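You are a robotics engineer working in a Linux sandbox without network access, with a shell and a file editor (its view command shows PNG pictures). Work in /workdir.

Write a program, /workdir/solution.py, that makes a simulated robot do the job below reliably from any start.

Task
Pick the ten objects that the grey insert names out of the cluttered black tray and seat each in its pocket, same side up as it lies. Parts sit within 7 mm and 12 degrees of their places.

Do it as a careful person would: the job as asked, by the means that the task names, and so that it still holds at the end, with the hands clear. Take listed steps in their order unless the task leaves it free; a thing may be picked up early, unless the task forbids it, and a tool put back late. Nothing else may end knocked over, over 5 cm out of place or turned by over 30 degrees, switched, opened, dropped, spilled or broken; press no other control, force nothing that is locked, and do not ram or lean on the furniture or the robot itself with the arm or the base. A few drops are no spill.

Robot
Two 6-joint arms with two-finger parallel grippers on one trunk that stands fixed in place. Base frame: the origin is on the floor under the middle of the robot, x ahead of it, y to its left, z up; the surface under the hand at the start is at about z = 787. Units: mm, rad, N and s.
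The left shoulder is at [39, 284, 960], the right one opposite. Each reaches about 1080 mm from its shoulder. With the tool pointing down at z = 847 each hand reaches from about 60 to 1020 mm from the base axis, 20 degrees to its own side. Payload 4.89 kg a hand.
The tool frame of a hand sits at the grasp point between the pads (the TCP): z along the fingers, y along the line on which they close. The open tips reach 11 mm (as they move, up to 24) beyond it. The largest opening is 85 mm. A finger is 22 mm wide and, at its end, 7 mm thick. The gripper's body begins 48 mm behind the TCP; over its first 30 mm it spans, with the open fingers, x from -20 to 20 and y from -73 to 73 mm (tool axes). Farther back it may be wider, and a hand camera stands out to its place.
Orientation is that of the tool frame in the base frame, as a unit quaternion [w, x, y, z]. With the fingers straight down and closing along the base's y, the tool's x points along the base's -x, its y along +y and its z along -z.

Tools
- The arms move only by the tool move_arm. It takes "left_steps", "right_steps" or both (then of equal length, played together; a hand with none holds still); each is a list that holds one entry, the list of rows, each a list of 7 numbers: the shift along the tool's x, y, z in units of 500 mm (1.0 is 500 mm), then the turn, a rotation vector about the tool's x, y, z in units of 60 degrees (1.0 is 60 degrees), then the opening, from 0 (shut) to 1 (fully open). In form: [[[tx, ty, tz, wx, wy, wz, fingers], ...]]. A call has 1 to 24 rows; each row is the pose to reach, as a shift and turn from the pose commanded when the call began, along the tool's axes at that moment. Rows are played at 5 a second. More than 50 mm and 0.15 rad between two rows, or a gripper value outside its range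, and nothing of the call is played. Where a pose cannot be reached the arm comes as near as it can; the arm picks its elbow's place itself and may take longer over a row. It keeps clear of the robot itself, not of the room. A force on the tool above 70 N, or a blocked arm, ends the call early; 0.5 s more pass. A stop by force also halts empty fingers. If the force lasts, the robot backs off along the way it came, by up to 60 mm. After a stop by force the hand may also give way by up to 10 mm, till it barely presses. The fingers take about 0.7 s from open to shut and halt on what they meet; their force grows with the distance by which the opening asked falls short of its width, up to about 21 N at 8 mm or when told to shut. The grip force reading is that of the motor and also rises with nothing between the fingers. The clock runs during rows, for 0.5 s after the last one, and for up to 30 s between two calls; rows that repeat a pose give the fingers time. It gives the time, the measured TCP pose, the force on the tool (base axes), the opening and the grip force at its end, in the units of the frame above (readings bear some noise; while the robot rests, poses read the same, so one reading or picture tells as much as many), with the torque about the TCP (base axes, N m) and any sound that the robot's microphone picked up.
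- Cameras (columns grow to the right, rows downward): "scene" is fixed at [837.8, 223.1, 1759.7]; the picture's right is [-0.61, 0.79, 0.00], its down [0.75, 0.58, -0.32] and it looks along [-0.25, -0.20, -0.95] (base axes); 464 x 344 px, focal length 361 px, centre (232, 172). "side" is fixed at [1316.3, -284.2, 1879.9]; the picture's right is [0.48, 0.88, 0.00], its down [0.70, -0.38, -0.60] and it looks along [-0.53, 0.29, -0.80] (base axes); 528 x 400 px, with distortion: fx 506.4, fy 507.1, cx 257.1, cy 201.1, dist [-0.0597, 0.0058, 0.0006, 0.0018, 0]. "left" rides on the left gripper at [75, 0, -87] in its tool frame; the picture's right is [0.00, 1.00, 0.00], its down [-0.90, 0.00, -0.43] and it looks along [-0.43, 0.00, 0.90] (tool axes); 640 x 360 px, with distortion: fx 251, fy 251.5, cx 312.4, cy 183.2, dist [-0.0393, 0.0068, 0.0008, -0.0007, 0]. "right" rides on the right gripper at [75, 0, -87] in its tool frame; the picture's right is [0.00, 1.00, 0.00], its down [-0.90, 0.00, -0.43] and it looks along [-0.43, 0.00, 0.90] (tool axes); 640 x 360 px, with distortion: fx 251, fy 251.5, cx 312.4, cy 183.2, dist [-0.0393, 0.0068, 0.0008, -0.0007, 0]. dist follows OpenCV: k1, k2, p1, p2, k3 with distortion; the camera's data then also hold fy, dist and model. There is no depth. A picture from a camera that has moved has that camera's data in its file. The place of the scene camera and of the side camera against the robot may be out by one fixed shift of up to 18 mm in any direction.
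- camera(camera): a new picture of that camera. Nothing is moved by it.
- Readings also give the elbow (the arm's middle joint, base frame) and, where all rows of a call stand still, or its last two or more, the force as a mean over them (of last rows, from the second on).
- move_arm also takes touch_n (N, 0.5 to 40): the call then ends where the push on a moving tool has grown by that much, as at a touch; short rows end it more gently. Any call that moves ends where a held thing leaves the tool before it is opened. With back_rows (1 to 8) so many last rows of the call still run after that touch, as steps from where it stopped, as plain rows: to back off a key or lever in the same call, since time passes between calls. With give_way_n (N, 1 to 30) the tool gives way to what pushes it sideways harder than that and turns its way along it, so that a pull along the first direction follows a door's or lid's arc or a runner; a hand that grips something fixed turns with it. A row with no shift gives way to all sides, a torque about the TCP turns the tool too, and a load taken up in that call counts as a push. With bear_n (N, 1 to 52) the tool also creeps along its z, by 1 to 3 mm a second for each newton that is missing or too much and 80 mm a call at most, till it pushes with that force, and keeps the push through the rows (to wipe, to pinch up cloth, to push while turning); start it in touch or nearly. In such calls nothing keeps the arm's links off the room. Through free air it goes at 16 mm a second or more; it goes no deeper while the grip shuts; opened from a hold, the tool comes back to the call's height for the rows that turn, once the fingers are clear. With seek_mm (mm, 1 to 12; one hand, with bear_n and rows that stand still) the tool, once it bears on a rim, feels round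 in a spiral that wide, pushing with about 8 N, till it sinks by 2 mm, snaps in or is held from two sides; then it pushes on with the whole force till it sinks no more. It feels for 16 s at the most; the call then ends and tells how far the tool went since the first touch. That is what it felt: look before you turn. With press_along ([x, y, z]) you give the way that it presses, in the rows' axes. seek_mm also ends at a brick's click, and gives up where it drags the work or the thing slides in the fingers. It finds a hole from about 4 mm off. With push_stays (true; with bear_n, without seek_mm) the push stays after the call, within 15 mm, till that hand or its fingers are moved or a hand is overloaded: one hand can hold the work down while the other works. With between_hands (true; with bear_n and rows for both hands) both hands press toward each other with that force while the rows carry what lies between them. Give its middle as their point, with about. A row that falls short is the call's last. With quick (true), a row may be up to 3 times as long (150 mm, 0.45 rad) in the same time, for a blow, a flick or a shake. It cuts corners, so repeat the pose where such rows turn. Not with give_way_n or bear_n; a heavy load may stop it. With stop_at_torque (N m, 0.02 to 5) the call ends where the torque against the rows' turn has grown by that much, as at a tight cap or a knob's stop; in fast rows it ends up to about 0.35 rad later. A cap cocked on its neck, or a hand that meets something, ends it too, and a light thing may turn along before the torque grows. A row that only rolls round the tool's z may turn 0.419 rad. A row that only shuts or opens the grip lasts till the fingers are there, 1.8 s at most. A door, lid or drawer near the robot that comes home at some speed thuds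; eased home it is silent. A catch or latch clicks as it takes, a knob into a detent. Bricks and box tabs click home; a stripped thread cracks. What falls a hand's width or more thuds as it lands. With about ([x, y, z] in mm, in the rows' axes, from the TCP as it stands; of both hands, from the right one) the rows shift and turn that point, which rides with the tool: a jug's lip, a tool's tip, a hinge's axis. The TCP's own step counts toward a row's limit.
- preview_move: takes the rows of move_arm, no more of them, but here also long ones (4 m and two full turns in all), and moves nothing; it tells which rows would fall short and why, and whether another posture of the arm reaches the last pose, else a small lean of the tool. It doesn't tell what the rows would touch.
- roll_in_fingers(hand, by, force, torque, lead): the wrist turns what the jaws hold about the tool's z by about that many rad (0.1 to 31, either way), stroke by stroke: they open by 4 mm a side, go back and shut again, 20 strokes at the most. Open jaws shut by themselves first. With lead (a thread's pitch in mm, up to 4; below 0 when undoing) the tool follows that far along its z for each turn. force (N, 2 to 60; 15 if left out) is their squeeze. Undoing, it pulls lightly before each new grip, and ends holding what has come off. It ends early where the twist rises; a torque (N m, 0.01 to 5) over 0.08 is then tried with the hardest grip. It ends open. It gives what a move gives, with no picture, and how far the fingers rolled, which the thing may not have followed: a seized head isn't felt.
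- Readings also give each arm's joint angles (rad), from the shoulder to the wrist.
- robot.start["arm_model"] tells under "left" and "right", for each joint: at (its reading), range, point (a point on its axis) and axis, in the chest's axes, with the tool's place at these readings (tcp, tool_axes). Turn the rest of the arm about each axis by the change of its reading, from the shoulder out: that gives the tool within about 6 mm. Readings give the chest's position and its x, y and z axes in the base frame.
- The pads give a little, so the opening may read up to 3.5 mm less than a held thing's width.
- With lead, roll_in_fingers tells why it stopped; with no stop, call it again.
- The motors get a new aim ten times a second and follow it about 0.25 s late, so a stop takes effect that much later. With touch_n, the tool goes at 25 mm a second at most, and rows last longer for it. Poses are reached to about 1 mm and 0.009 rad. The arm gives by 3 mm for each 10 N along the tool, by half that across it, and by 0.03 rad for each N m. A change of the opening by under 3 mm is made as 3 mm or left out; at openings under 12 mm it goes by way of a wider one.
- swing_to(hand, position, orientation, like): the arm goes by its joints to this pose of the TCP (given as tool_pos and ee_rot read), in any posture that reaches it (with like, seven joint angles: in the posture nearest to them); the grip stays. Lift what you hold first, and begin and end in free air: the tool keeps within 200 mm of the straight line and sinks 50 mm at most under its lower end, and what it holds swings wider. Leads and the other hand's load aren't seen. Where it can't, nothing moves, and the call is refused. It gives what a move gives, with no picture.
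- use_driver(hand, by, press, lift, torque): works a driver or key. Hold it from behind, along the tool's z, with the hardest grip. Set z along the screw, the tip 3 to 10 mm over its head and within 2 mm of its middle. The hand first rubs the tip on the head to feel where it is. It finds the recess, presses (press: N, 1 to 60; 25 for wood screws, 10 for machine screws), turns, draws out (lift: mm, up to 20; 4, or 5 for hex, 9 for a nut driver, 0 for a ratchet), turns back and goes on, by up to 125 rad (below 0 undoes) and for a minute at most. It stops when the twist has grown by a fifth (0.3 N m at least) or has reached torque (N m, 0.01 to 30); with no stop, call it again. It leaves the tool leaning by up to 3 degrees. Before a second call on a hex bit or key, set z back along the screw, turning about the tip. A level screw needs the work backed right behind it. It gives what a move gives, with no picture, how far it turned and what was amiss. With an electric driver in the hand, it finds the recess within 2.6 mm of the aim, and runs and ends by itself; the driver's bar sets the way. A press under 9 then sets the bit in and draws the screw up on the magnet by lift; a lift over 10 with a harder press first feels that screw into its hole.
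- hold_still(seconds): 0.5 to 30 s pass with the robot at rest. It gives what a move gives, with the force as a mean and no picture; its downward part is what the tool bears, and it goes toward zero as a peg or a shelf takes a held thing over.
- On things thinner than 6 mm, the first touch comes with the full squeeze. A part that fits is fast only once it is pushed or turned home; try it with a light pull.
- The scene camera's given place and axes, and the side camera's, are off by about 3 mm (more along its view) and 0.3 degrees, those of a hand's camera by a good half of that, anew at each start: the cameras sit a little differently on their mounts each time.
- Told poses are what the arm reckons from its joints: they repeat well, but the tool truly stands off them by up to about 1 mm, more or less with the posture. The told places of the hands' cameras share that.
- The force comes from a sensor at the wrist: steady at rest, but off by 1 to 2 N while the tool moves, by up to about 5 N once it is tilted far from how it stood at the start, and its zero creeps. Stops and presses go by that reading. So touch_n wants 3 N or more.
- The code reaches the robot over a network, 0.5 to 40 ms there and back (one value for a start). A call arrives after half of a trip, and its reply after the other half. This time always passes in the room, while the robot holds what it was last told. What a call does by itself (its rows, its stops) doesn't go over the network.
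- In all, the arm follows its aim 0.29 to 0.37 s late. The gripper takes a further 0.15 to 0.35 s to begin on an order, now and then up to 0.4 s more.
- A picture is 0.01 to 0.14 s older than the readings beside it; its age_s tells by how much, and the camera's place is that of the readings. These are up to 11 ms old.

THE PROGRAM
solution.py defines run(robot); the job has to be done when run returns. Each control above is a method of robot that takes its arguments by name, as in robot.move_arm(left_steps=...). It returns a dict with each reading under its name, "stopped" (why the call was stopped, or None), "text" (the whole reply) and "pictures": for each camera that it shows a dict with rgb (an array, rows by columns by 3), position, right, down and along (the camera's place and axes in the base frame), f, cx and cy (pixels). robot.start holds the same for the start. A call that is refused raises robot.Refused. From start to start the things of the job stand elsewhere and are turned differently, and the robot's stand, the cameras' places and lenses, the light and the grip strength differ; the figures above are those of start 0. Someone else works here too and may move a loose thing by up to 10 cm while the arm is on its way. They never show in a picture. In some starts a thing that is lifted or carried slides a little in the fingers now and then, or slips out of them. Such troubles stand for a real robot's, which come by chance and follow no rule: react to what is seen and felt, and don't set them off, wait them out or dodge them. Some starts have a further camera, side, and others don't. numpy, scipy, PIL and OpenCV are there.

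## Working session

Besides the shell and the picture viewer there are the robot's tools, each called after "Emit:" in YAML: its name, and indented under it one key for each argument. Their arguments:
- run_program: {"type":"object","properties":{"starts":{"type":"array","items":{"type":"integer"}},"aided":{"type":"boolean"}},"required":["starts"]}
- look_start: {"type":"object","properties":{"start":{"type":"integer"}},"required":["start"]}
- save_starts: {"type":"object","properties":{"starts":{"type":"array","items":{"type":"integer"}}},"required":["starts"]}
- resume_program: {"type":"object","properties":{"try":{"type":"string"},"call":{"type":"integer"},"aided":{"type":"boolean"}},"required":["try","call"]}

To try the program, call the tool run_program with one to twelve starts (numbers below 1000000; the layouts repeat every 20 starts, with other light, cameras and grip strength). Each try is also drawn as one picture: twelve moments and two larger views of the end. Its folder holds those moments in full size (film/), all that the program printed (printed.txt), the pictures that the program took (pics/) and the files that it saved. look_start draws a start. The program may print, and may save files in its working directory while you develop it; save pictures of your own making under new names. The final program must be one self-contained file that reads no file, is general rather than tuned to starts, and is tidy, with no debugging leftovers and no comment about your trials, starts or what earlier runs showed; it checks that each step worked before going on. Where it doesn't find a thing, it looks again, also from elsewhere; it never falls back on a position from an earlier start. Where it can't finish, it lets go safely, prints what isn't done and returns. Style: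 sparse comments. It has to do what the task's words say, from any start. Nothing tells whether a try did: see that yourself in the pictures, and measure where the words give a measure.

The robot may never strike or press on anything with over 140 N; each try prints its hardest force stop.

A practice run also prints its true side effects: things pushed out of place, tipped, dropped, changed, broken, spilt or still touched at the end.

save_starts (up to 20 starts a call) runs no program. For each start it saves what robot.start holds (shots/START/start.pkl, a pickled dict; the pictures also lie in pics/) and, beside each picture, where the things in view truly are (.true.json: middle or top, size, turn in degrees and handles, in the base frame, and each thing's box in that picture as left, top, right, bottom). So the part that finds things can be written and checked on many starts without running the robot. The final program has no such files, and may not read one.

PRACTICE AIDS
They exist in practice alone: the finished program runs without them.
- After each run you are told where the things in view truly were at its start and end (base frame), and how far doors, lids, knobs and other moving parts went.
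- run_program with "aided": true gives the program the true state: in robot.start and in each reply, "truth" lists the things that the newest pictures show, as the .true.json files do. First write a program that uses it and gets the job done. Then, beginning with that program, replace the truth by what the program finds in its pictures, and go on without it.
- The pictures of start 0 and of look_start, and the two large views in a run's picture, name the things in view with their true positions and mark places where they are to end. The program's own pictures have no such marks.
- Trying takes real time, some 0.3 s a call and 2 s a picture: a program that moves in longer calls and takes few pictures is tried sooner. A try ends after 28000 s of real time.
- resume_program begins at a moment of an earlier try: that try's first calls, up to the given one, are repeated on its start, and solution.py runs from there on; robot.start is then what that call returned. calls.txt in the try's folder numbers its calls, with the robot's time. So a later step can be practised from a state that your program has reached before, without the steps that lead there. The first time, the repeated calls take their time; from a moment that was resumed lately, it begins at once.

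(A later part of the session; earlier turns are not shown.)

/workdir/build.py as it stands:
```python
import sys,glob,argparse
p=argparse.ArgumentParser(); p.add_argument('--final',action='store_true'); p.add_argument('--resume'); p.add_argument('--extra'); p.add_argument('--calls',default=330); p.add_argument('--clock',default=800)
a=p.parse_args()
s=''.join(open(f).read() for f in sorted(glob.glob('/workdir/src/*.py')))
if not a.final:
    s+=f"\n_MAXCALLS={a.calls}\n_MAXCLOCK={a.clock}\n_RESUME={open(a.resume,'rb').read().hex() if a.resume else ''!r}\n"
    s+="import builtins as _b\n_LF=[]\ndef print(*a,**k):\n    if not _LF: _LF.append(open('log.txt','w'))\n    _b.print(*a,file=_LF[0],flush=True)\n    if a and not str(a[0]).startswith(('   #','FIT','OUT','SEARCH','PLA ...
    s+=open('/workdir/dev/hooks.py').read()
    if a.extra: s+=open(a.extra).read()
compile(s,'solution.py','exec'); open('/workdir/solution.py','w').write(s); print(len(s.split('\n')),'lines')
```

View /workdir/runs/008_start9/film.png

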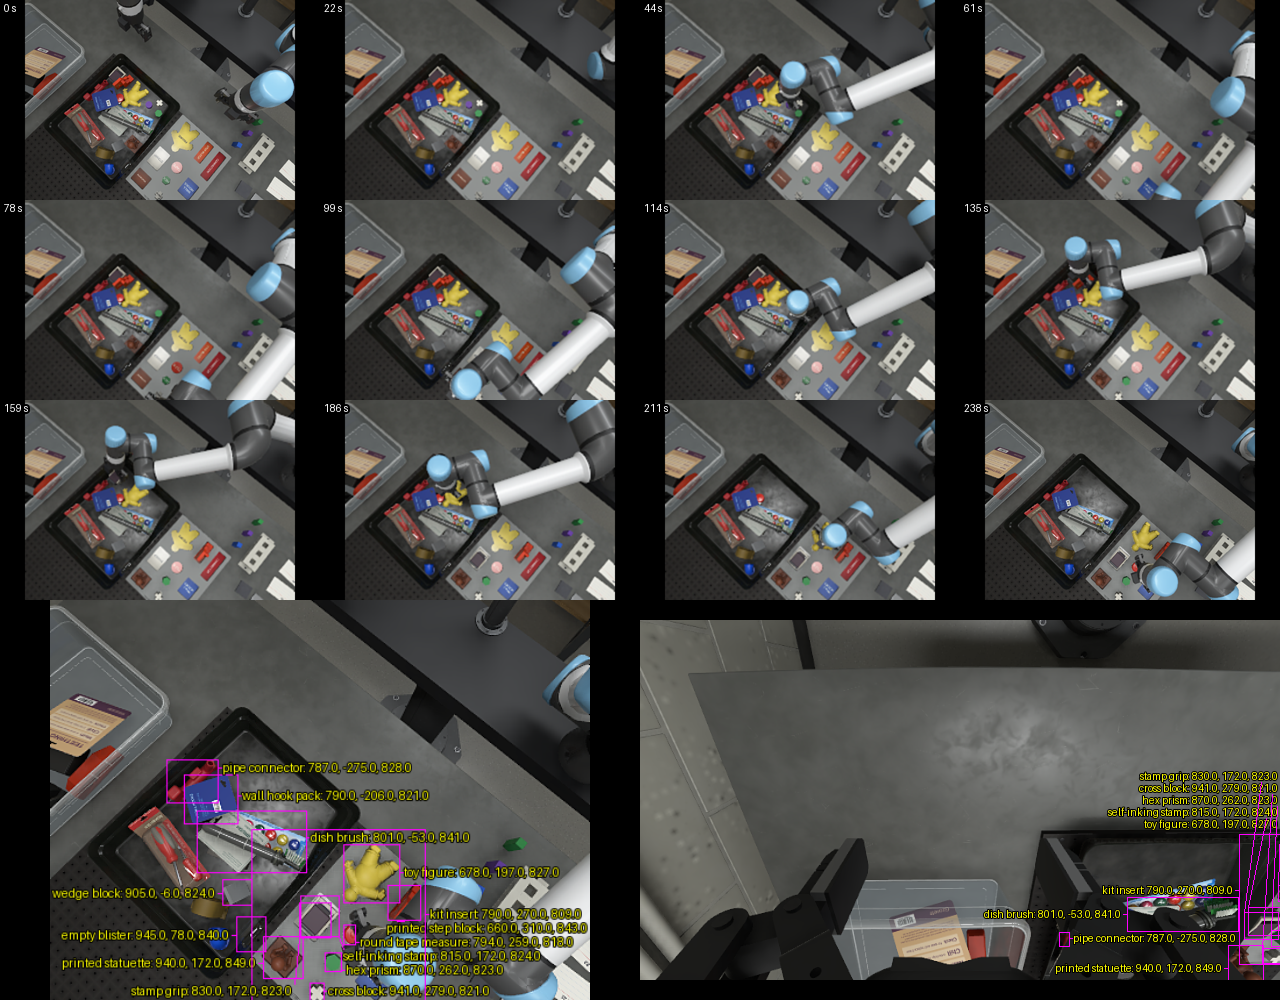

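```bash
cd /workdir && wc -l src/*.py dev/hooks.py build.py && cat src/a_geom.py src/b_models.py
```

```text
  282 src/a_geom.py
  140 src/b_models.py
  296 src/c_vision.py
  163 src/d_arm.py
  186 src/e_plan.py
  400 src/f_job.py
   83 dev/hooks.py
   10 build.py
 1560 total
"""Kitting: take the ten named parts out of the tray and seat each in its pocket of the insert.

Lengths are in mm. A pose is a 4 x 4 matrix in the base frame unless it is said otherwise.
"""
from collections import namedtuple
from functools import cached_property, lru_cache, partial

import cv2
import numpy as np
from scipy import ndimage
from scipy.spatial import ConvexHull
from scipy.spatial.transform import Rotation

X, Y, Z = np.eye(3)
DOWN = np.diag([-1.0, 1.0, -1.0])


# ---------------------------------------------------------------- geometry

def unit(v):
    v = np.asarray(v, float)
    return v / (np.linalg.norm(v, axis=-1, keepdims=True) + 1e-12)


def spin(vector):
    return Rotation.from_rotvec(vector).as_matrix()


def turn(axis, degrees):
    return spin(unit(axis) * np.radians(degrees))


def rotvec(rotation):
    return Rotation.from_matrix(rotation[:3, :3]).as_rotvec()


def angle(a, b):
    return np.degrees(np.arccos(np.clip(unit(a) @ unit(b), -1, 1)))


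def swing(a, b):
    """The least rotation that takes direction a to b."""
    axis = np.cross(a, b)
    if np.linalg.norm(axis) < 1e-6:
        axis = np.cross(a, X if abs(a[0]) < 0.9 else Y)
    return turn(axis, angle(a, b))


def pose(position=(0, 0, 0), rotation=np.eye(3)):
    matrix = np.eye(4)
    matrix[:3, :3], matrix[:3, 3] = rotation, position
    return matrix


def inverse(frame):
    return pose(-frame[:3, 3] @ frame[:3, :3], frame[:3, :3].T)


def apply(frame, points):
    return np.asarray(points) @ frame[:3, :3].T + frame[:3, 3]


def shifted(frame, by):
    return pose(frame[:3, 3] + by, frame[:3, :3])


def ramp(value, low, high):
    return np.clip((value - low) / (high - low), 0, 1)


def plane_grid(xs, ys, z):
    return np.stack(np.broadcast_arrays(xs[:, None], ys[None, :], float(z)), -1)


def sample(image, pixels, mode=cv2.INTER_LINEAR, outside=0):
    pixels = np.clip(pixels, -50, 5000).astype(np.float32)
    if pixels.ndim == 2:
        return sample(image, pixels[None], mode, outside)[0]
    return cv2.remap(image, pixels, None, mode, borderValue=outside)


def fill_hull(image, pixels, value=1):
    corners = np.round(np.clip(pixels, -2000, 2000) * 16).astype(np.int32)
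    cv2.fillConvexPoly(image, cv2.convexHull(corners), value, shift=4)


def rectangle(length, width):
    return np.array([(-1, -1), (1, -1), (1, 1), (-1, 1)]) * (length / 2, width / 2)


def polygon(radius, sides, phase=0.0):
    at = np.radians(phase + np.arange(sides) * 360 / sides)
    return radius * np.c_[np.cos(at), np.sin(at)]


def rounded(length, width, radius):
    arc = polygon(radius, 24, 7.5) / np.cos(np.radians(7.5))
    return arc + np.sign(arc) * (length / 2 - radius, width / 2 - radius)


def plus(span, arm):
    quarter = np.array([(span, -arm), (span, arm), (arm, arm)]) / 2
    return np.vstack([quarter @ turn(Z, 90 * k)[:2, :2].T for k in range(4)])


def symmetric(half):
    return np.vstack([half, np.array(half)[::-1] * (1, -1)])


# Convex solids, each given by its corner points.

def prism(outline, low, high, axis=2):
    return np.vstack([np.insert(np.array(outline, float), axis, end, axis=1) for end in (low, high)])


def box(x0, x1, y0, y1, z0, z1):
    return prism([(x0, y0), (x1, y0), (x1, y1), (x0, y1)], z0, z1)


def lathe(*profile, sides=24):
    return np.vstack([np.insert(polygon(radius, sides), 2, z, axis=1) for radius, z in profile])


def ball(centre, radii):
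    latitudes = np.radians(np.linspace(-80, 80, 9))
    return lathe(*zip(np.cos(latitudes), np.sin(latitudes)), sides=16) * radii + centre


def rod(start, end, radius, end_radius):
    along = np.subtract(end, start)
    points = lathe((radius, 0), (end_radius, np.linalg.norm(along)), sides=16)
    return points @ swing(Z, unit(along)).T + start


def pebble(centre, size, radius, roll=0.0):
    """A box with rounded edges, rolled about x."""
    signs = box(-1, 1, -1, 1, -1, 1)[:, None]
    bulge = unit(box(0, 1, 0, 1, 0, 1)[1:])
    points = signs * (np.divide(size, 2) - radius + radius * bulge)
    return points.reshape(-1, 3) @ turn(X, roll).T + centre


def both_sides(*solids):
    return [solid * (1, side, 1) for solid in solids for side in (1, -1)]


# Points along edges: direction, the normals of the two faces, the length stood for, the colour.
Edges = namedtuple("Edges", "point along face_a face_b length colour")


def edge_samples(segments, spacing):
    rows = []
    for start, end, face_a, face_b, colour in segments:
        length = np.linalg.norm(end - start)
        count = max(1, round(length / spacing))
        for share in (np.arange(count) + 0.5) / count:
            point = start + share * (end - start)
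            rows.append((point, unit(end - start), face_a, face_b, length / count, colour))
    return Edges(*map(np.array, zip(*rows)))


def subset(table, keep):
    return type(table)(*(column[keep] for column in table))


class Outline:
    """Flat loops with the material to the left of their direction, and walls of some depth below."""

    def __init__(self, loops, colour, spacing, depth=0.0):
        loops = [np.insert(np.array(loop, float), 2, 0, axis=1) for loop in loops]
        self.depth = depth
        self.edges = edge_samples([(a, b, Z, unit(np.cross(b - a, Z)), colour) for loop in loops
                                   for a, b in zip(loop, np.roll(loop, -1, 0))], spacing)

    def contour(self, view, frame):
        edges = self.edges
        sight = apply(inverse(frame), view.eye) - edges.point
        wall_pixels = view.focal[0] * self.depth * (sight * edges.face_b).sum(1) / (sight * sight).sum(1)
        edges = subset(edges, (wall_pixels <= 0) | (wall_pixels > 4))
        return edges, edges.face_b, np.ones(len(edges.point), bool)


class Shape:
    """A union of coloured convex solids."""
    CELL, MARGIN = 2.0, 24.0

    def __init__(self, **solids):
        self.solids = [(colour, points) for colour, group in solids.items() for points in group]
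        self.colours = list(solids)
        self.corners = np.vstack([points for _, points in self.solids])
        self.low, self.high = self.corners.min(0), self.corners.max(0)
        self.middle = (self.low + self.high) / 2
        self.radius = np.linalg.norm(self.corners - self.middle, axis=1).max()

    @cached_property
    def planes(self):
        return [np.unique(ConvexHull(points).equations.round(4), axis=0) for _, points in self.solids]

    def depths(self, points):
        points = points.astype(np.float32)
        return np.array([(points @ planes[:, :3].T.astype(np.float32) + planes[:, 3].astype(np.float32)).max(1)
                         for planes in self.planes])

    @cached_property
    def edges(self):
        tables = []
        for index, (colour, points) in enumerate(self.solids):
            hull = ConvexHull(points)
            normals = hull.equations[:, :3]
            segments = [(*points[np.delete(hull.simplices[a], k)], normals[a], normals[b], colour)
                        for (a, k), b in np.ndenumerate(hull.neighbors)
                        if a < b and normals[a] @ normals[b] < 0.99999]
            table = edge_samples(segments, 2.5)
            buried = (np.delete(self.depths(table.point), index, 0) < 0.3).any(0)
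            tables.append(subset(table, ~buried))
        return Edges(*map(np.concatenate, zip(*tables)))

    @cached_property
    def field(self):
        xs, ys, zs = (np.arange(low - self.MARGIN, high + self.MARGIN, self.CELL)
                      for low, high in zip(self.low, self.high))
        layers = [self.depths(plane_grid(xs, ys, z).reshape(-1, 3)).min(0) for z in zs]
        return np.stack(layers, -1).reshape(len(xs), len(ys), len(zs))

    def distance(self, points):
        cells = (points - self.low + self.MARGIN) / self.CELL
        return ndimage.map_coordinates(self.field, cells.T, order=1, cval=self.MARGIN)

    @cached_property
    def inner(self):
        return np.argwhere(self.field < 0) * self.CELL + self.low - self.MARGIN

    @cached_property
    def skin(self):
        """Points on the surface, a few mm apart."""
        near = np.argwhere((self.field > -1.7) & (self.field < 0.5)) * self.CELL + self.low - self.MARGIN
        points = np.vstack([self.edges.point, near])
        return points[np.unique(points // 5, axis=0, return_index=True)[1]]

    def hides(self, points, eye):
        """Whether the shape stands between each of its points and the eye."""
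        rays = unit(eye - points)
        hidden = np.zeros(len(points), bool)
        for planes in self.planes:
            slope = rays @ planes[:, :3].T + 1e-9
            reach = -(points @ planes[:, :3].T + planes[:, 3] + 0.2) / slope
            enter = np.where(slope < 0, reach, 0).max(1)
            leave = np.where(slope > 0, reach, np.inf).min(1)
            hidden |= leave > np.maximum(enter, 0)
        return hidden

    def draw(self, project, size, colour=None):
        mask = np.zeros(size, np.uint8)
        for own, points in self.solids:
            if own == colour or (colour is None and own != "clear"):
                fill_hull(mask, project(points))
        return mask

    def contour(self, view, frame):
        """The edges that show in the view, the way out from each, and which of them are outline."""
        edges, eye = self.edges, apply(inverse(frame), view.eye)
        seen_a, seen_b = (((eye - edges.point) * face).sum(1) > 0 for face in (edges.face_a, edges.face_b))
        sharp = (edges.face_a * edges.face_b).sum(1) < 0.6
        chosen = np.flatnonzero(((seen_a != seen_b) | (seen_a & sharp)) & (edges.colour != "clear"))
        edges, rim, sharp = subset(edges, chosen), (seen_a != seen_b)[chosen], sharp[chosen]
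        a_is_lower = (edges.face_a - edges.face_b) @ frame[2, :3] < 0
        side = np.where(a_is_lower[:, None], edges.face_a - edges.face_b, edges.face_b - edges.face_a)
        side[rim] = (edges.face_a + edges.face_b)[rim]
        out = unit(np.cross(edges.along, eye - edges.point))
        out *= np.sign((out * side).sum(1))[:, None]

        def project(points):
            return view.project(apply(frame, points))

        pixels = project(edges.point)
        beside = pixels + 1.8 * unit(project(edges.point + out) - pixels)
        for colour in self.colours:
            covered = sample(self.draw(project, view.size, colour), beside, cv2.INTER_NEAREST) > 0
            rim &= ~(covered & (edges.colour == colour))
        keep = rim | sharp
        keep[keep] = ~self.hides(edges.point[keep], eye)
        return subset(edges, keep), out[keep], rim[keep]


# ---------------------------------------------------------------- the kit

CARD = np.array([-9.5, -5.5, 35.1])

# The parts as they sit in their pockets. What is "clear" takes up room but is not looked for.
SHAPES = {
    "spool": Shape(purple=[lathe((16, 0), (16, 6)), lathe((9, 5), (9, 31)), lathe((16, 30), (16, 36))]),
    "cross": Shape(white=[box(-16, 16, -6, 6, 0, 30), box(-6, 6, -16, 16, 0, 30)]),
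    "hex": Shape(green=[prism(polygon(18, 6, 30), 0, 34)]),
    "tape": Shape(red=[lathe((17.5, 0), (21, 1.5), (22.5, 5), (22.5, 17), (21.6, 20.5), (19, 23), (15.5, 24))]),
    "statuette": Shape(brown=[
        box(-28.5, 28.5, -34.5, 34.5, 0, 13.5), lathe((19.5, 13), (13.5, 52)) + 6.5 * X,
        ball((6.5, 0, 49.5), (14, 19.5, 6.5)), ball((5.5, 0, 72), (15.5, 15.5, 15.5)),
        *both_sides(rod((7.5, 19, 52), (2.5, 21, 34), 5.5, 5.5), rod((2.5, 21, 36), (-20, 11, 36), 5, 5),
                    pebble((-12, 11, 22), (30, 10, 20), 3))]),
    "step block": Shape(orange=[
        box(-49, 10, -16.5, 16.5, 0, 16.5), box(-23, 10, -4, 16.5, 0, 31.5),
        prism([(-7.5, 0), (-4, 55.5), (1, 67), (10, 67), (10, 0)], -4, 16.5, axis=1),
        prism([(-40, 0), (-27, 35.5), (-13, 40), (49, 40), (49, 0)], -16.5, -3, axis=1),
        prism([(-31.3, 0), (3, 75), (49, 75), (49, 0)], -16.5, -3, axis=1)]),
    "figure": Shape(yellow=[
        ball((-1, 0, 21), (42.5, 31.5, 21)), ball((27.5, 0, 19.5), (14, 32, 14.5)),
        ball((55, 0, 21.5), (16.5, 16, 16)), rod((34, 0, 21.5), (50, 0, 21.5), 13, 13),
        *both_sides(rod((-2, 10.5, 19), (-57, 25.5, 16), 19, 15.5), pebble((-64, 29, 18), (14.5, 23.5, 33), 4),
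                    rod((25, 15.5, 19.5), (11.5, 45, 20.5), 13.5, 10), pebble((7.5, 53, 20.5), (15.5, 13, 8.5), 3),
                    rod((7, 49, 24), (-5.5, 49, 20.5), 2.8, 2.8))]),
    "connector": Shape(crimson=[
        rod((-60, 1.5, 13), (45, -0.5, 12.5), 13.2, 13.2), rod((-43, 2.5, 19), (-59, 9, 44.5), 9.5, 9.5),
        pebble((-15.5, -6.5, 23.5), (31.5, 17, 16.5), 3), pebble((52.5, -5, 24.5), (31.5, 26, 46), 6),
        pebble((37.5, 8, 6), (31, 14, 12), 2), pebble((-59.5, 1.5, 12), (13, 27, 24), 4)]),
    "stamp": Shape(
        white=[*both_sides(prism([(-39.5, 0), (-39.5, 36), (-6, 35.5), (26, 31), (26, 2.5), (-6, 0)], 24.5, 30, 1)),
               box(-39.5, -30.5, -26, 26, 32, 36), box(-39.5, -30.5, -26, 26, 0, 4)],
        plum=[prism([(-19, 1), (-19, 34.5), (30, 33), (30, 0)], -23.5, 23.5, axis=1)],
        clear=[box(30, 40, -22.5, 22.5, 2, 31), box(-28, -19, -19, 19, 4, 30)]),
    "hook pack": Shape(blue=[prism(rounded(110, 92, 9), -0.4, 0.4) + CARD],
                       clear=[box(-35.5, 35.5, -29.5, 29.5, 0, 34.5)]),
}

# Turns about z, in degrees, that leave a part as it was.
SYMMETRY = {"spool": 15, "tape": 15, "hex": 60, "cross": 90}
ROUND = ("spool", "tape")

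# Where the pads close, along which axis, on what width, how far the tips pass that point, and how poor a grip it is.
Grip = namedtuple("Grip", "centre axis width depth cost")
GRIPS = {
    "spool": [Grip((0, 0, 30), Y, 32, 12, 0)],
    "cross": [Grip((0, 0, 25), Y, 32, 9, 0), Grip((0, 0, 25), unit(X + Y), 31, 9, 1)],
    "hex": [Grip((0, 0, 26), X, 31, 9, 0)],
    "tape": [Grip((0, 0, 15), Y, 44.5, 6, 0), Grip((6, 0, 15), Y, 44.5, 6, 0.4),
             Grip((0, 0, 17.5), Y, 44.5, 5, 0.7)],
    "statuette": [Grip((5, 0, 46), Y, 52, 8, 0)]
    + [Grip((5.5, 0, 72), turn(Z, heading) @ Y, 31, 9, 2) for heading in range(0, 180, 30)],
    "step block": [Grip((3, 0, 58), Y, 33, 11, 0), Grip((27, -9.7, 64), Y, 13.7, 10, 1)],
    "figure": [Grip((-10, 0, 24), Y, 66, 6, 0), Grip((55, 0, 22), Y, 32, 7, 4)],
    "connector": [Grip((11, 0, 15), Y, 27, 7, 0), Grip((-12, -6.5, 29), Y, 18, 3.5, 1),
                  Grip((50, -5, 40), Y, 26, 9, 1)],
    "stamp": [Grip((2, 0, 28), Y, 60, 11, 0), Grip((2, 0, 29), Y, 60, 6, 0.5)],
}

FIGURE_POCKET = symmetric([
    (74, 2.8), (68.5, 13), (57.4, 18.8), (51.5, 18.6), (46.2, 16.7), (42.5, 18.2), (25.8, 49.3), (19.5, 53.7),
    (17.5, 59.7), (14.3, 62.2), (0.5, 62.4), (-9, 53.2), (-10.5, 47.2), (-4.3, 40), (-4.5, 37.5), (-7.5, 35.5),
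    (-13.4, 35.4), (-43.5, 41.8), (-49.8, 44.3), (-56, 43), (-68, 44.3), (-72.2, 42), (-74.3, 39), (-73.7, 18.2),
    (-66.3, 13), (-62.2, 7.4), (-52, 3.7), (-50, 0.5)])

# Each pocket's middle on the insert, its outline and the colour of its floor.
Pocket = namedtuple("Pocket", "centre outline colour")
POCKETS = {
    "spool": Pocket((150, 92), polygon(18.5, 24), "purple"),
    "cross": Pocket((150, 10), plus(36.6, 16.6), "white"),
    "hex": Pocket((80, -8), polygon(20.4, 6, 30), "green"),
    "tape": Pocket((5, -8), polygon(26.2, 32), "red"),
    "statuette": Pocket((150, -98), rectangle(63.6, 75.6), "brown"),
    "step block": Pocket((-130, 40), rectangle(104.6, 39.6), "orange"),
    "figure": Pocket((-112, -72), FIGURE_POCKET, "yellow"),
    "connector": Pocket((-112, 112), rectangle(142.6, 42.6), "crimson"),
    "stamp": Pocket((32, -98), rectangle(93.6, 66.6), "white"),
    "hook pack": Pocket((40, 90), rectangle(77.6, 65.6), "blue"),
}

TABLE_Z, BOARD_Z, FLOOR_Z, INSERT_Z, RIM_Z, CLUTTER_Z = 787.0, 800.0, 803.0, 819.0, 862.0, 890.0
INSERT_EDGE, TRAY_EDGE, TRAY_FLOOR = rectangle(400, 300), rounded(499, 424, 36), np.array([211.5, 174.0])
TRAY_SLOPE = 0.55
INSERT = Outline([INSERT_EDGE] + [pocket.outline[::-1] + pocket.centre for pocket in POCKETS.values()],
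                 "grey", 4, INSERT_Z - FLOOR_Z)
TRAY = Outline([TRAY_EDGE], "black", 8)


# ---------------------------------------------------------------- the gripper, in its tool frame

WIDEST = 85.0
CAMERA_MOUNT = pose((75, 0, -87), turn(Y, -25.5) @ turn(Z, 90))

# The open fingers' outline as their own camera sees it, drawn on a plane through them.
FINGER_PLANE = pose((6, 0, 0), np.array([Z, Y, -X]).T)
FINGERS = Outline([symmetric([
    (-70, 9), (-39.5, 36.5), (-39.3, 34.2), (-10.5, 34.2), (-3.6, 36.4), (12.1, 43.1), (14.4, 44.9), (14.3, 52.7),
    (5.4, 52.7), (5.4, 55), (0.6, 56.9), (-22.8, 56.9), (-25.2, 60.1), (-27.8, 61.2), (-30.4, 61.3), (-32.8, 68.2),
    (-30.3, 71.5), (-29.7, 75.2), (-31.2, 78.7), (-33.6, 80.6), (-36.8, 81), (-70, 77)])], "black", 1.5)


def tip_length(opening):
    """How far the finger tips reach beyond the TCP."""
    return np.sqrt(57.15 ** 2 - (opening / 2 - 4.9) ** 2) - 32.3


@lru_cache(maxsize=None)
def finger_solids(opening):
    gap, tip = opening / 2, tip_length(opening)
    knuckle = (0, np.interp(gap, (0, 17, 42), (54, 58, 61)), np.interp(gap, (0, 17, 42), (-62, -74, -90)))
    joint = prism(polygon(8, 8), -14, 14, axis=0)
    return [box(-20, 20, -40, 40, -100, -62)] + both_sides(
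        box(-11, 11, gap, gap + 7, tip - 38, tip), box(-8, 8, gap + 7, gap + 13, tip - 38, tip - 8),
        prism([(gap, tip - 38), (gap + 15, tip - 38), (gap + 31, tip - 48), (20, -88), (6, -80)], -17, 17, axis=0),
        np.vstack([joint + (0, gap + 24, tip - 48), joint + knuckle]))


WRIST_SOLIDS = [box(37, 100, -15, 15, -125, -80), box(-54, -28, -20, 20, -120, -80),
                lathe((38, -90), (42, -240), sides=12)]


def wire_points(solids, spacing):
    """Points along the edges of solids and across their faces."""
    points = []
    for corners in solids:
        for triangle in corners[ConvexHull(corners).simplices]:
            for a, b in zip(triangle, np.roll(triangle, 1, 0)):
                points.append(np.linspace(a, b, 2 + int(np.linalg.norm(a - b) / spacing)))
    return np.unique(np.vstack(points).round(1), axis=0)


WRIST_POINTS = wire_points(WRIST_SOLIDS, 16)


@lru_cache(maxsize=None)
def finger_points(opening):
    return wire_points(finger_solids(opening), 9)
```

```bash
cd /workdir && cat src/c_vision.py
```

```text
# ---------------------------------------------------------------- seeing

# Hue, its spread, and the least saturation.
HUES = {"purple": (264, 12, 0.3), "green": (135, 22, 0.3), "yellow": (54, 13, 0.22), "blue": (229, 9, 0.35),
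        "orange": (10, 6, 0.5), "red": (2, 8, 0.4), "crimson": (356, 6, 0.45), "brown": (13, 9, 0.3),
        "plum": (305, 35, 0.12)}


class View:
    """One picture and the pose of its camera."""

    def __init__(self, picture, camera=None):
        self.rgb = picture["rgb"].astype(np.float32)
        self.size = self.rgb.shape[:2]
        self.camera = self.told_pose(picture) if camera is None else camera
        self.focal = np.array([picture["f"], picture.get("fy", picture["f"])])
        self.centre = np.array([picture["cx"], picture["cy"]])
        self.distortion = picture.get("dist", np.zeros(5))
        self.blocked = np.zeros(self.size, np.uint8)
        self.maps = {}

    @staticmethod
    def told_pose(picture):
        axes = np.array([picture["right"], picture["down"], picture["along"]]).T
        return pose(picture["position"], Rotation.from_matrix(axes).as_matrix())

    @property
    def eye(self):
        return self.camera[:3, 3]

    def distort(self, x, y):
        k1, k2, p1, p2, k3 = self.distortion
        r2 = np.minimum(x * x + y * y, 4)
        gain = 1 + r2 * (k1 + r2 * (k2 + r2 * k3))
        return np.stack([x * gain + 2 * p1 * x * y + p2 * (r2 + 2 * x * x),
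                         y * gain + 2 * p2 * x * y + p1 * (r2 + 2 * y * y)], -1)

    def project(self, points):
        local = (points - self.eye) @ self.camera[:3, :3]
        depth = np.maximum(local[..., 2], 0.1 * np.linalg.norm(local, axis=-1))
        return self.distort(local[..., 0] / depth, local[..., 1] / depth) * self.focal + self.centre

    def cast(self, pixel, z):
        """The point at that height which the pixel shows."""
        told = ray = (pixel - self.centre) / self.focal
        for _ in range(5):
            ray = ray + told - self.distort(*ray)
        ray = self.camera[:3, :3] @ (*ray, 1)
        return self.eye + ray * (z - self.eye[2]) / min(ray[2], -0.1)

    def block(self, solids, margin):
        mask = np.zeros(self.size, np.uint8)
        for points in solids:
            fill_hull(mask, self.project(points))
        self.blocked |= grow(mask, margin)

    def silhouette(self, shape, frame, colour=None):
        return shape.draw(lambda points: self.project(apply(frame, points)), self.size, colour)

    def covered(self, things):
        key = tuple(frame.tobytes() for _, frame in things)
        if key not in self.maps:
            mask = np.zeros(self.size, np.uint8)
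            for shape, frame in things:
                mask |= self.silhouette(shape, frame)
            self.maps[key] = grow(mask, 1)
        return self.maps[key] | self.blocked

    @cached_property
    def smooth(self):
        return cv2.GaussianBlur(self.rgb, (0, 0), 0.7)

    @cached_property
    def hsv(self):
        rgb = self.smooth
        high, low = rgb.max(2), rgb.min(2)
        greys = rgb[(high > 50) & (high < 240) & (high - low < 0.25 * high)]
        cast = np.median(greys / greys.mean(1, keepdims=True), 0) if len(greys) > 2000 else np.ones(3)
        cast = 1 + (cast - 1) * ramp(high, 255, 240)[..., None]
        return cv2.split(cv2.cvtColor((rgb / cast).astype(np.float32), cv2.COLOR_RGB2HSV))

    def colour(self, name):
        """How much each pixel is of that colour, from 0 to 1."""
        if name not in self.maps:
            hue, saturation, value = self.hsv
            if name in HUES:
                middle, spread, least = HUES[name]
                least = np.maximum(least * (1 - 0.55 * ramp(value, 170, 235)), 0.1)
                share = (ramp(np.abs((hue - middle + 180) % 360 - 180), 1.7 * spread, spread)
                         * ramp(saturation, 0.6 * least, least) * ramp(saturation * value, 5, 11))
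                if name == "brown":
                    share *= 1 - ramp(saturation, 0.72, 0.82) * ramp(value, 90, 130)
            elif name == "black":
                share = ramp(value, 130, 70)
            else:
                dim, bright = {"grey": (50, 100), "white": (25, 70), "bright": (90, 230), "clear": (256, 257)}[name]
                share = ramp(saturation, 0.3, 0.18) * ramp(value, dim, bright)
            self.maps[name] = share.astype(np.float32)
        return self.maps[name]


def grow(mask, pixels):
    return cv2.dilate(mask, cv2.getStructuringElement(cv2.MORPH_ELLIPSE, (2 * pixels + 1,) * 2))


Matches = namedtuple("Matches", "point normal target weight length rim")


def match_edges(view, contour, frame, reach, covered):
    """For each edge point in sight, the likeliest picture edge within reach pixels across it."""
    edges, out, rim = contour
    pixels = view.project(apply(frame, edges.point))
    free = sample(covered, pixels, cv2.INTER_NEAREST, outside=1) == 0 if len(pixels) else np.zeros(0, bool)
    if not free.any():
        return None
    edges, out, rim, pixels = subset(edges, free), out[free], rim[free], pixels[free]
    tangent = view.project(apply(frame, edges.point + edges.along)) - pixels
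    normal = unit(tangent[:, ::-1] * (1, -1))
    normal *= np.sign(((view.project(apply(frame, edges.point + out)) - pixels) * normal).sum(1))[:, None]
    steps = np.arange(-reach - 2, reach + 2.1, 0.5)
    lines = pixels[:, None] + steps[None, :, None] * normal[:, None]
    profile = sample(view.smooth, lines)
    own = np.zeros(lines.shape[:2], np.float32)
    for colour in set(edges.colour):
        own[edges.colour == colour] = sample(view.colour(colour), lines[edges.colour == colour])

    change = profile[:, 4:-2] - profile[:, 2:-4]
    strength = np.linalg.norm(change, axis=2)
    before, here, after = strength[:, :-2], strength[:, 1:-1], strength[:, 2:]
    hued = np.isin(edges.colour, list(HUES))
    beyond = np.where(rim[:, None], 1 - 0.75 * own[:, 8:], own[:, 8:])
    score = own[:, :-8] * np.where(hued[:, None], beyond, 1) * ramp(here, 2, 6) * here / (here + 10)
    score *= (here >= before) & (here > after)
    score *= (edges.colour != "black")[:, None] | (change[:, 1:-1].sum(2) > 0)
    hidden = sample(covered, lines, cv2.INTER_NEAREST, outside=1)
    score *= (hidden[:, :-8] == 0) & (hidden[:, 8:] == 0)
    best = (score * np.exp(-(steps[4:-4] / reach) ** 2)).argmax(1)
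    before, here, after, score = (column[np.arange(len(best)), best] for column in (before, here, after, score))
    offset = steps[4:-4][best] + np.clip(0.25 * (after - before) / (2 * here - before - after + 1e-6), -0.3, 0.3)
    length = np.linalg.norm(tangent, axis=1) * edges.length
    return Matches(edges.point, normal, pixels + offset[:, None] * normal, ramp(score, 0.05, 0.5), length, rim)


# How far a pose may stray from its guess: mm along and degrees about the axes of a pivot.
STANDING, LOOSE = (30, 30, 0.05, 0.03, 0.03, 30), (30, 30, 8, 10, 10, 30)
Fit = namedtuple("Fit", "frame support")


def align(model, views, guess, pivot, slack, reach=8, others=()):
    """Move a model from the guess until its edges lie on the pictures' edges."""
    covers = [view.covered(others) for view in views]
    stiffness = 1 / np.r_[slack[:3], np.radians(slack[3:])] ** 2
    state, frame = np.zeros(6), guess
    for width in [w for w in (24, 14, 8, 4, 2) if w <= reach]:
        contours = [model.contour(view, frame) for view in views]
        for _ in range(2):
            found = [(view, match_edges(view, contour, frame, width, cover))
                     for view, contour, cover in zip(views, contours, covers)]
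            found = [(view, matches) for view, matches in found if matches]
            for scale in (0.7 * width, 0.4 * width, 0.25 * width + 0.2):
                hessian, pull = np.diag(stiffness), -stiffness * state
                for view, matches in found:
                    points = apply(frame, matches.point)
                    pixels = view.project(points)
                    error = ((matches.target - pixels) * matches.normal).sum(1)
                    slope = np.stack([((view.project(points + axis) - pixels) * matches.normal).sum(1)
                                      for axis in pivot[:3, :3].T], 1)
                    rows = np.c_[slope, np.cross(apply(inverse(pivot), points) - state[:3], slope)]
                    weight = matches.weight * matches.length / 4 * np.where(matches.rim, 1, 0.5)
                    weight = weight / (1 + (error / scale) ** 2) ** 2
                    hessian = hessian + rows.T @ (rows * weight[:, None])
                    pull = pull + rows.T @ (weight * error)
                state = state + np.linalg.solve(hessian, pull)
                frame = pivot @ pose(state[:3], spin(state[3:])) @ inverse(pivot) @ guess
    agreeing = total = 0.0
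    for view, matches in found:
        error = ((matches.target - view.project(apply(frame, matches.point))) * matches.normal).sum(1)
        length = matches.length * np.where(matches.rim, 1, 0.5)
        agreeing += (length * ramp(matches.weight, 0, 0.5) * ramp(np.abs(error), 2, 1)).sum()
        total += length.sum()
    return Fit(frame, agreeing / max(total, 1))


def fit_shape(shape, views, guess, slack=STANDING, reach=8, others=(), pivot=None):
    """Align a shape; its support also counts how much of it is in sight and has the right colours."""
    pivot = pose(apply(guess, shape.middle)) if pivot is None else pivot
    fit = align(shape, views, guess, pivot, slack, reach, others)
    colours = [colour for colour in shape.colours if colour != "clear"]
    coloured, area, in_sight = np.zeros(len(colours)), np.ones(len(colours)), 0.0
    for view in views:
        covered = view.covered(others)
        masks = [view.silhouette(shape, fit.frame, colour) for colour in colours]
        for index, colour in enumerate(colours):
            inside = (masks[index] > 0) & (sum(masks) == 1) & (covered == 0)
            coloured[index] += view.colour(colour)[inside].sum()
            area[index] += inside.sum()
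        hidden = sample(covered, view.project(apply(fit.frame, shape.skin)), cv2.INTER_NEAREST, outside=1)
        in_sight = max(in_sight, 1 - hidden.mean())
    return fit._replace(support=fit.support * ramp((coloured / area).min(), 0.25, 0.7) * ramp(in_sight, 0.15, 0.35))


def template(view, shape, frame):
    """How the shape should show in a colour map, with a rim round it, and where that patch begins."""
    pixels = view.project(apply(frame, shape.corners))
    origin = np.floor(pixels.min(0)).astype(int) - 5
    size = tuple(np.minimum(np.ceil(pixels.max(0)).astype(int) + 6 - origin, 400)[::-1])
    body = np.zeros(size, np.uint8)
    for colour, points in shape.solids:
        points = apply(frame, points)
        if colour == "white":
            points = points[points[:, 2] > points[:, 2].max() - 13]
        if colour != "clear":
            fill_hull(body, view.project(points) - origin)
    rim = grow(body, 4) - grow(body, 1)
    return (body / max(body.sum(), 1) - 0.6 * rim / max(rim.sum(), 1)).astype(np.float32), origin


def propose(view, shape, attitudes, settle, ignored, within):
    """Likely poses of a shape in one picture, best first. settle(point, attitude) stands it on the ground."""
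    likeness = np.max([view.colour("bright" if colour == "white" else colour) for colour in shape.colours], 0)
    likeness[ignored > 0] = 0.25
    mark = view.colour("plum") * (ignored == 0) if "plum" in shape.colours else likeness * (ignored == 0)
    scale = view.focal[0] / (view.eye[2] - INSERT_Z)
    blobs = cv2.GaussianBlur(mark, (0, 0), 0.25 * shape.radius * scale)
    blobs -= 0.8 * cv2.blur(mark, (int(3 * shape.radius * scale),) * 2)
    peaks = np.argwhere((blobs == ndimage.maximum_filter(blobs, int(shape.radius * scale))) & (blobs > 0.08))
    pad, proposals, seeds = 450, [], 0
    likeness = cv2.copyMakeBorder(likeness, pad, pad, pad, pad, cv2.BORDER_CONSTANT, value=0.25)
    for pixel in sorted(peaks[:, ::-1], key=lambda p: -blobs[p[1], p[0]]):
        point = view.cast(pixel, FLOOR_Z + shape.middle[2])
        if seeds == 8 or not within(point) or angle(point - view.eye, -Z) > 60:
            continue
        seeds += 1
        span = int(0.7 * shape.radius * scale) + 2
        for attitude in attitudes:
            height = apply(settle(point, attitude), shape.middle)[2]
            middle = view.cast(pixel, height)
            patch, origin = template(view, shape, pose(middle - attitude @ shape.middle, attitude))
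            left, top = np.maximum(origin + pad - span, 0)
            window = likeness[top:top + patch.shape[0] + 2 * span, left:left + patch.shape[1] + 2 * span]
            _, score, _, at = cv2.minMaxLoc(cv2.matchTemplate(window, patch, cv2.TM_CCORR))
            proposals.append((score, settle(view.cast(pixel + np.subtract(at, span), height), attitude)))
    return sorted(proposals, key=lambda proposal: -proposal[0])


MAP_CELL = 6.0
MAP_X, MAP_Y = np.arange(50, 1450, MAP_CELL), np.arange(-950, 950, MAP_CELL)


def mosaic(views, layers, z):
    """The mean of the views' layers on a level plane; 0 where none sees it."""
    total = count = 0
    for view in views:
        pixels = view.project(plane_grid(MAP_X, MAP_Y, z))
        free = (sample(view.blocked, pixels, cv2.INTER_NEAREST, outside=1) == 0)[..., None]
        total = total + np.stack([sample(layer, pixels) for layer in layers(view)], -1) * free
        count = count + free
    return (total / np.maximum(count, 1)).astype(np.float32)


def search_plane(chart, patches, z, headings):
    """The pose at which a flat pattern of (outline, layer weights) best matches a mosaic."""
    half, results = 62, []
    for heading in headings:
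        pattern = np.zeros((2 * half + 1, 2 * half + 1, chart.shape[2]), np.float32)
        for outline, weights in patches:
            cells = outline @ turn(Z, heading)[:2, :2].T / MAP_CELL + half
            cv2.fillPoly(pattern, [np.round(cells[:, ::-1] * 16).astype(np.int32)], weights, shift=4)
        _, score, _, (column, row) = cv2.minMaxLoc(cv2.matchTemplate(chart, pattern, cv2.TM_CCORR))
        results.append((score, pose((MAP_X[row + half], MAP_Y[column + half], z), turn(Z, heading))))
    return max(results, key=lambda result: result[0])[1]


def find_insert(views):
    def layers(view):
        reds = np.max([view.colour(colour) for colour in ("orange", "crimson", "brown")], 0)
        return view.colour("grey") - 0.5, view.colour("yellow"), reds, view.colour("blue")

    weights = {"yellow": (0, 4, 0, 0), "blue": (0, 0, 0, 4), "white": (1, 0, 0, 0), "green": (0,) * 4,
               "purple": (0,) * 4}
    patches = [(rectangle(430, 330), (-2, 0, 0, 0)), (INSERT_EDGE, (1, -1, -1, -1))]
    patches += [(pocket.outline + pocket.centre, weights.get(pocket.colour, (0, 0, 4, 0)))
                for pocket in POCKETS.values()]
    guess = search_plane(mosaic(views, layers, INSERT_Z), patches, INSERT_Z, range(0, 360, 5))
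    return align(INSERT, views, guess, guess, STANDING)


def find_tray(views):
    def layers(view):
        return [np.log(np.clip(view.hsv[2], 12, 70) / 35)]

    patches = [(rounded(535, 460, 54), (1,)), (TRAY_EDGE, (-1,)), (rectangle(430, 355), (0.1,))]
    guess = search_plane(mosaic(views, layers, RIM_Z), patches, RIM_Z, range(-90, 90, 3))
    return align(TRAY, views, guess, guess, STANDING)
```

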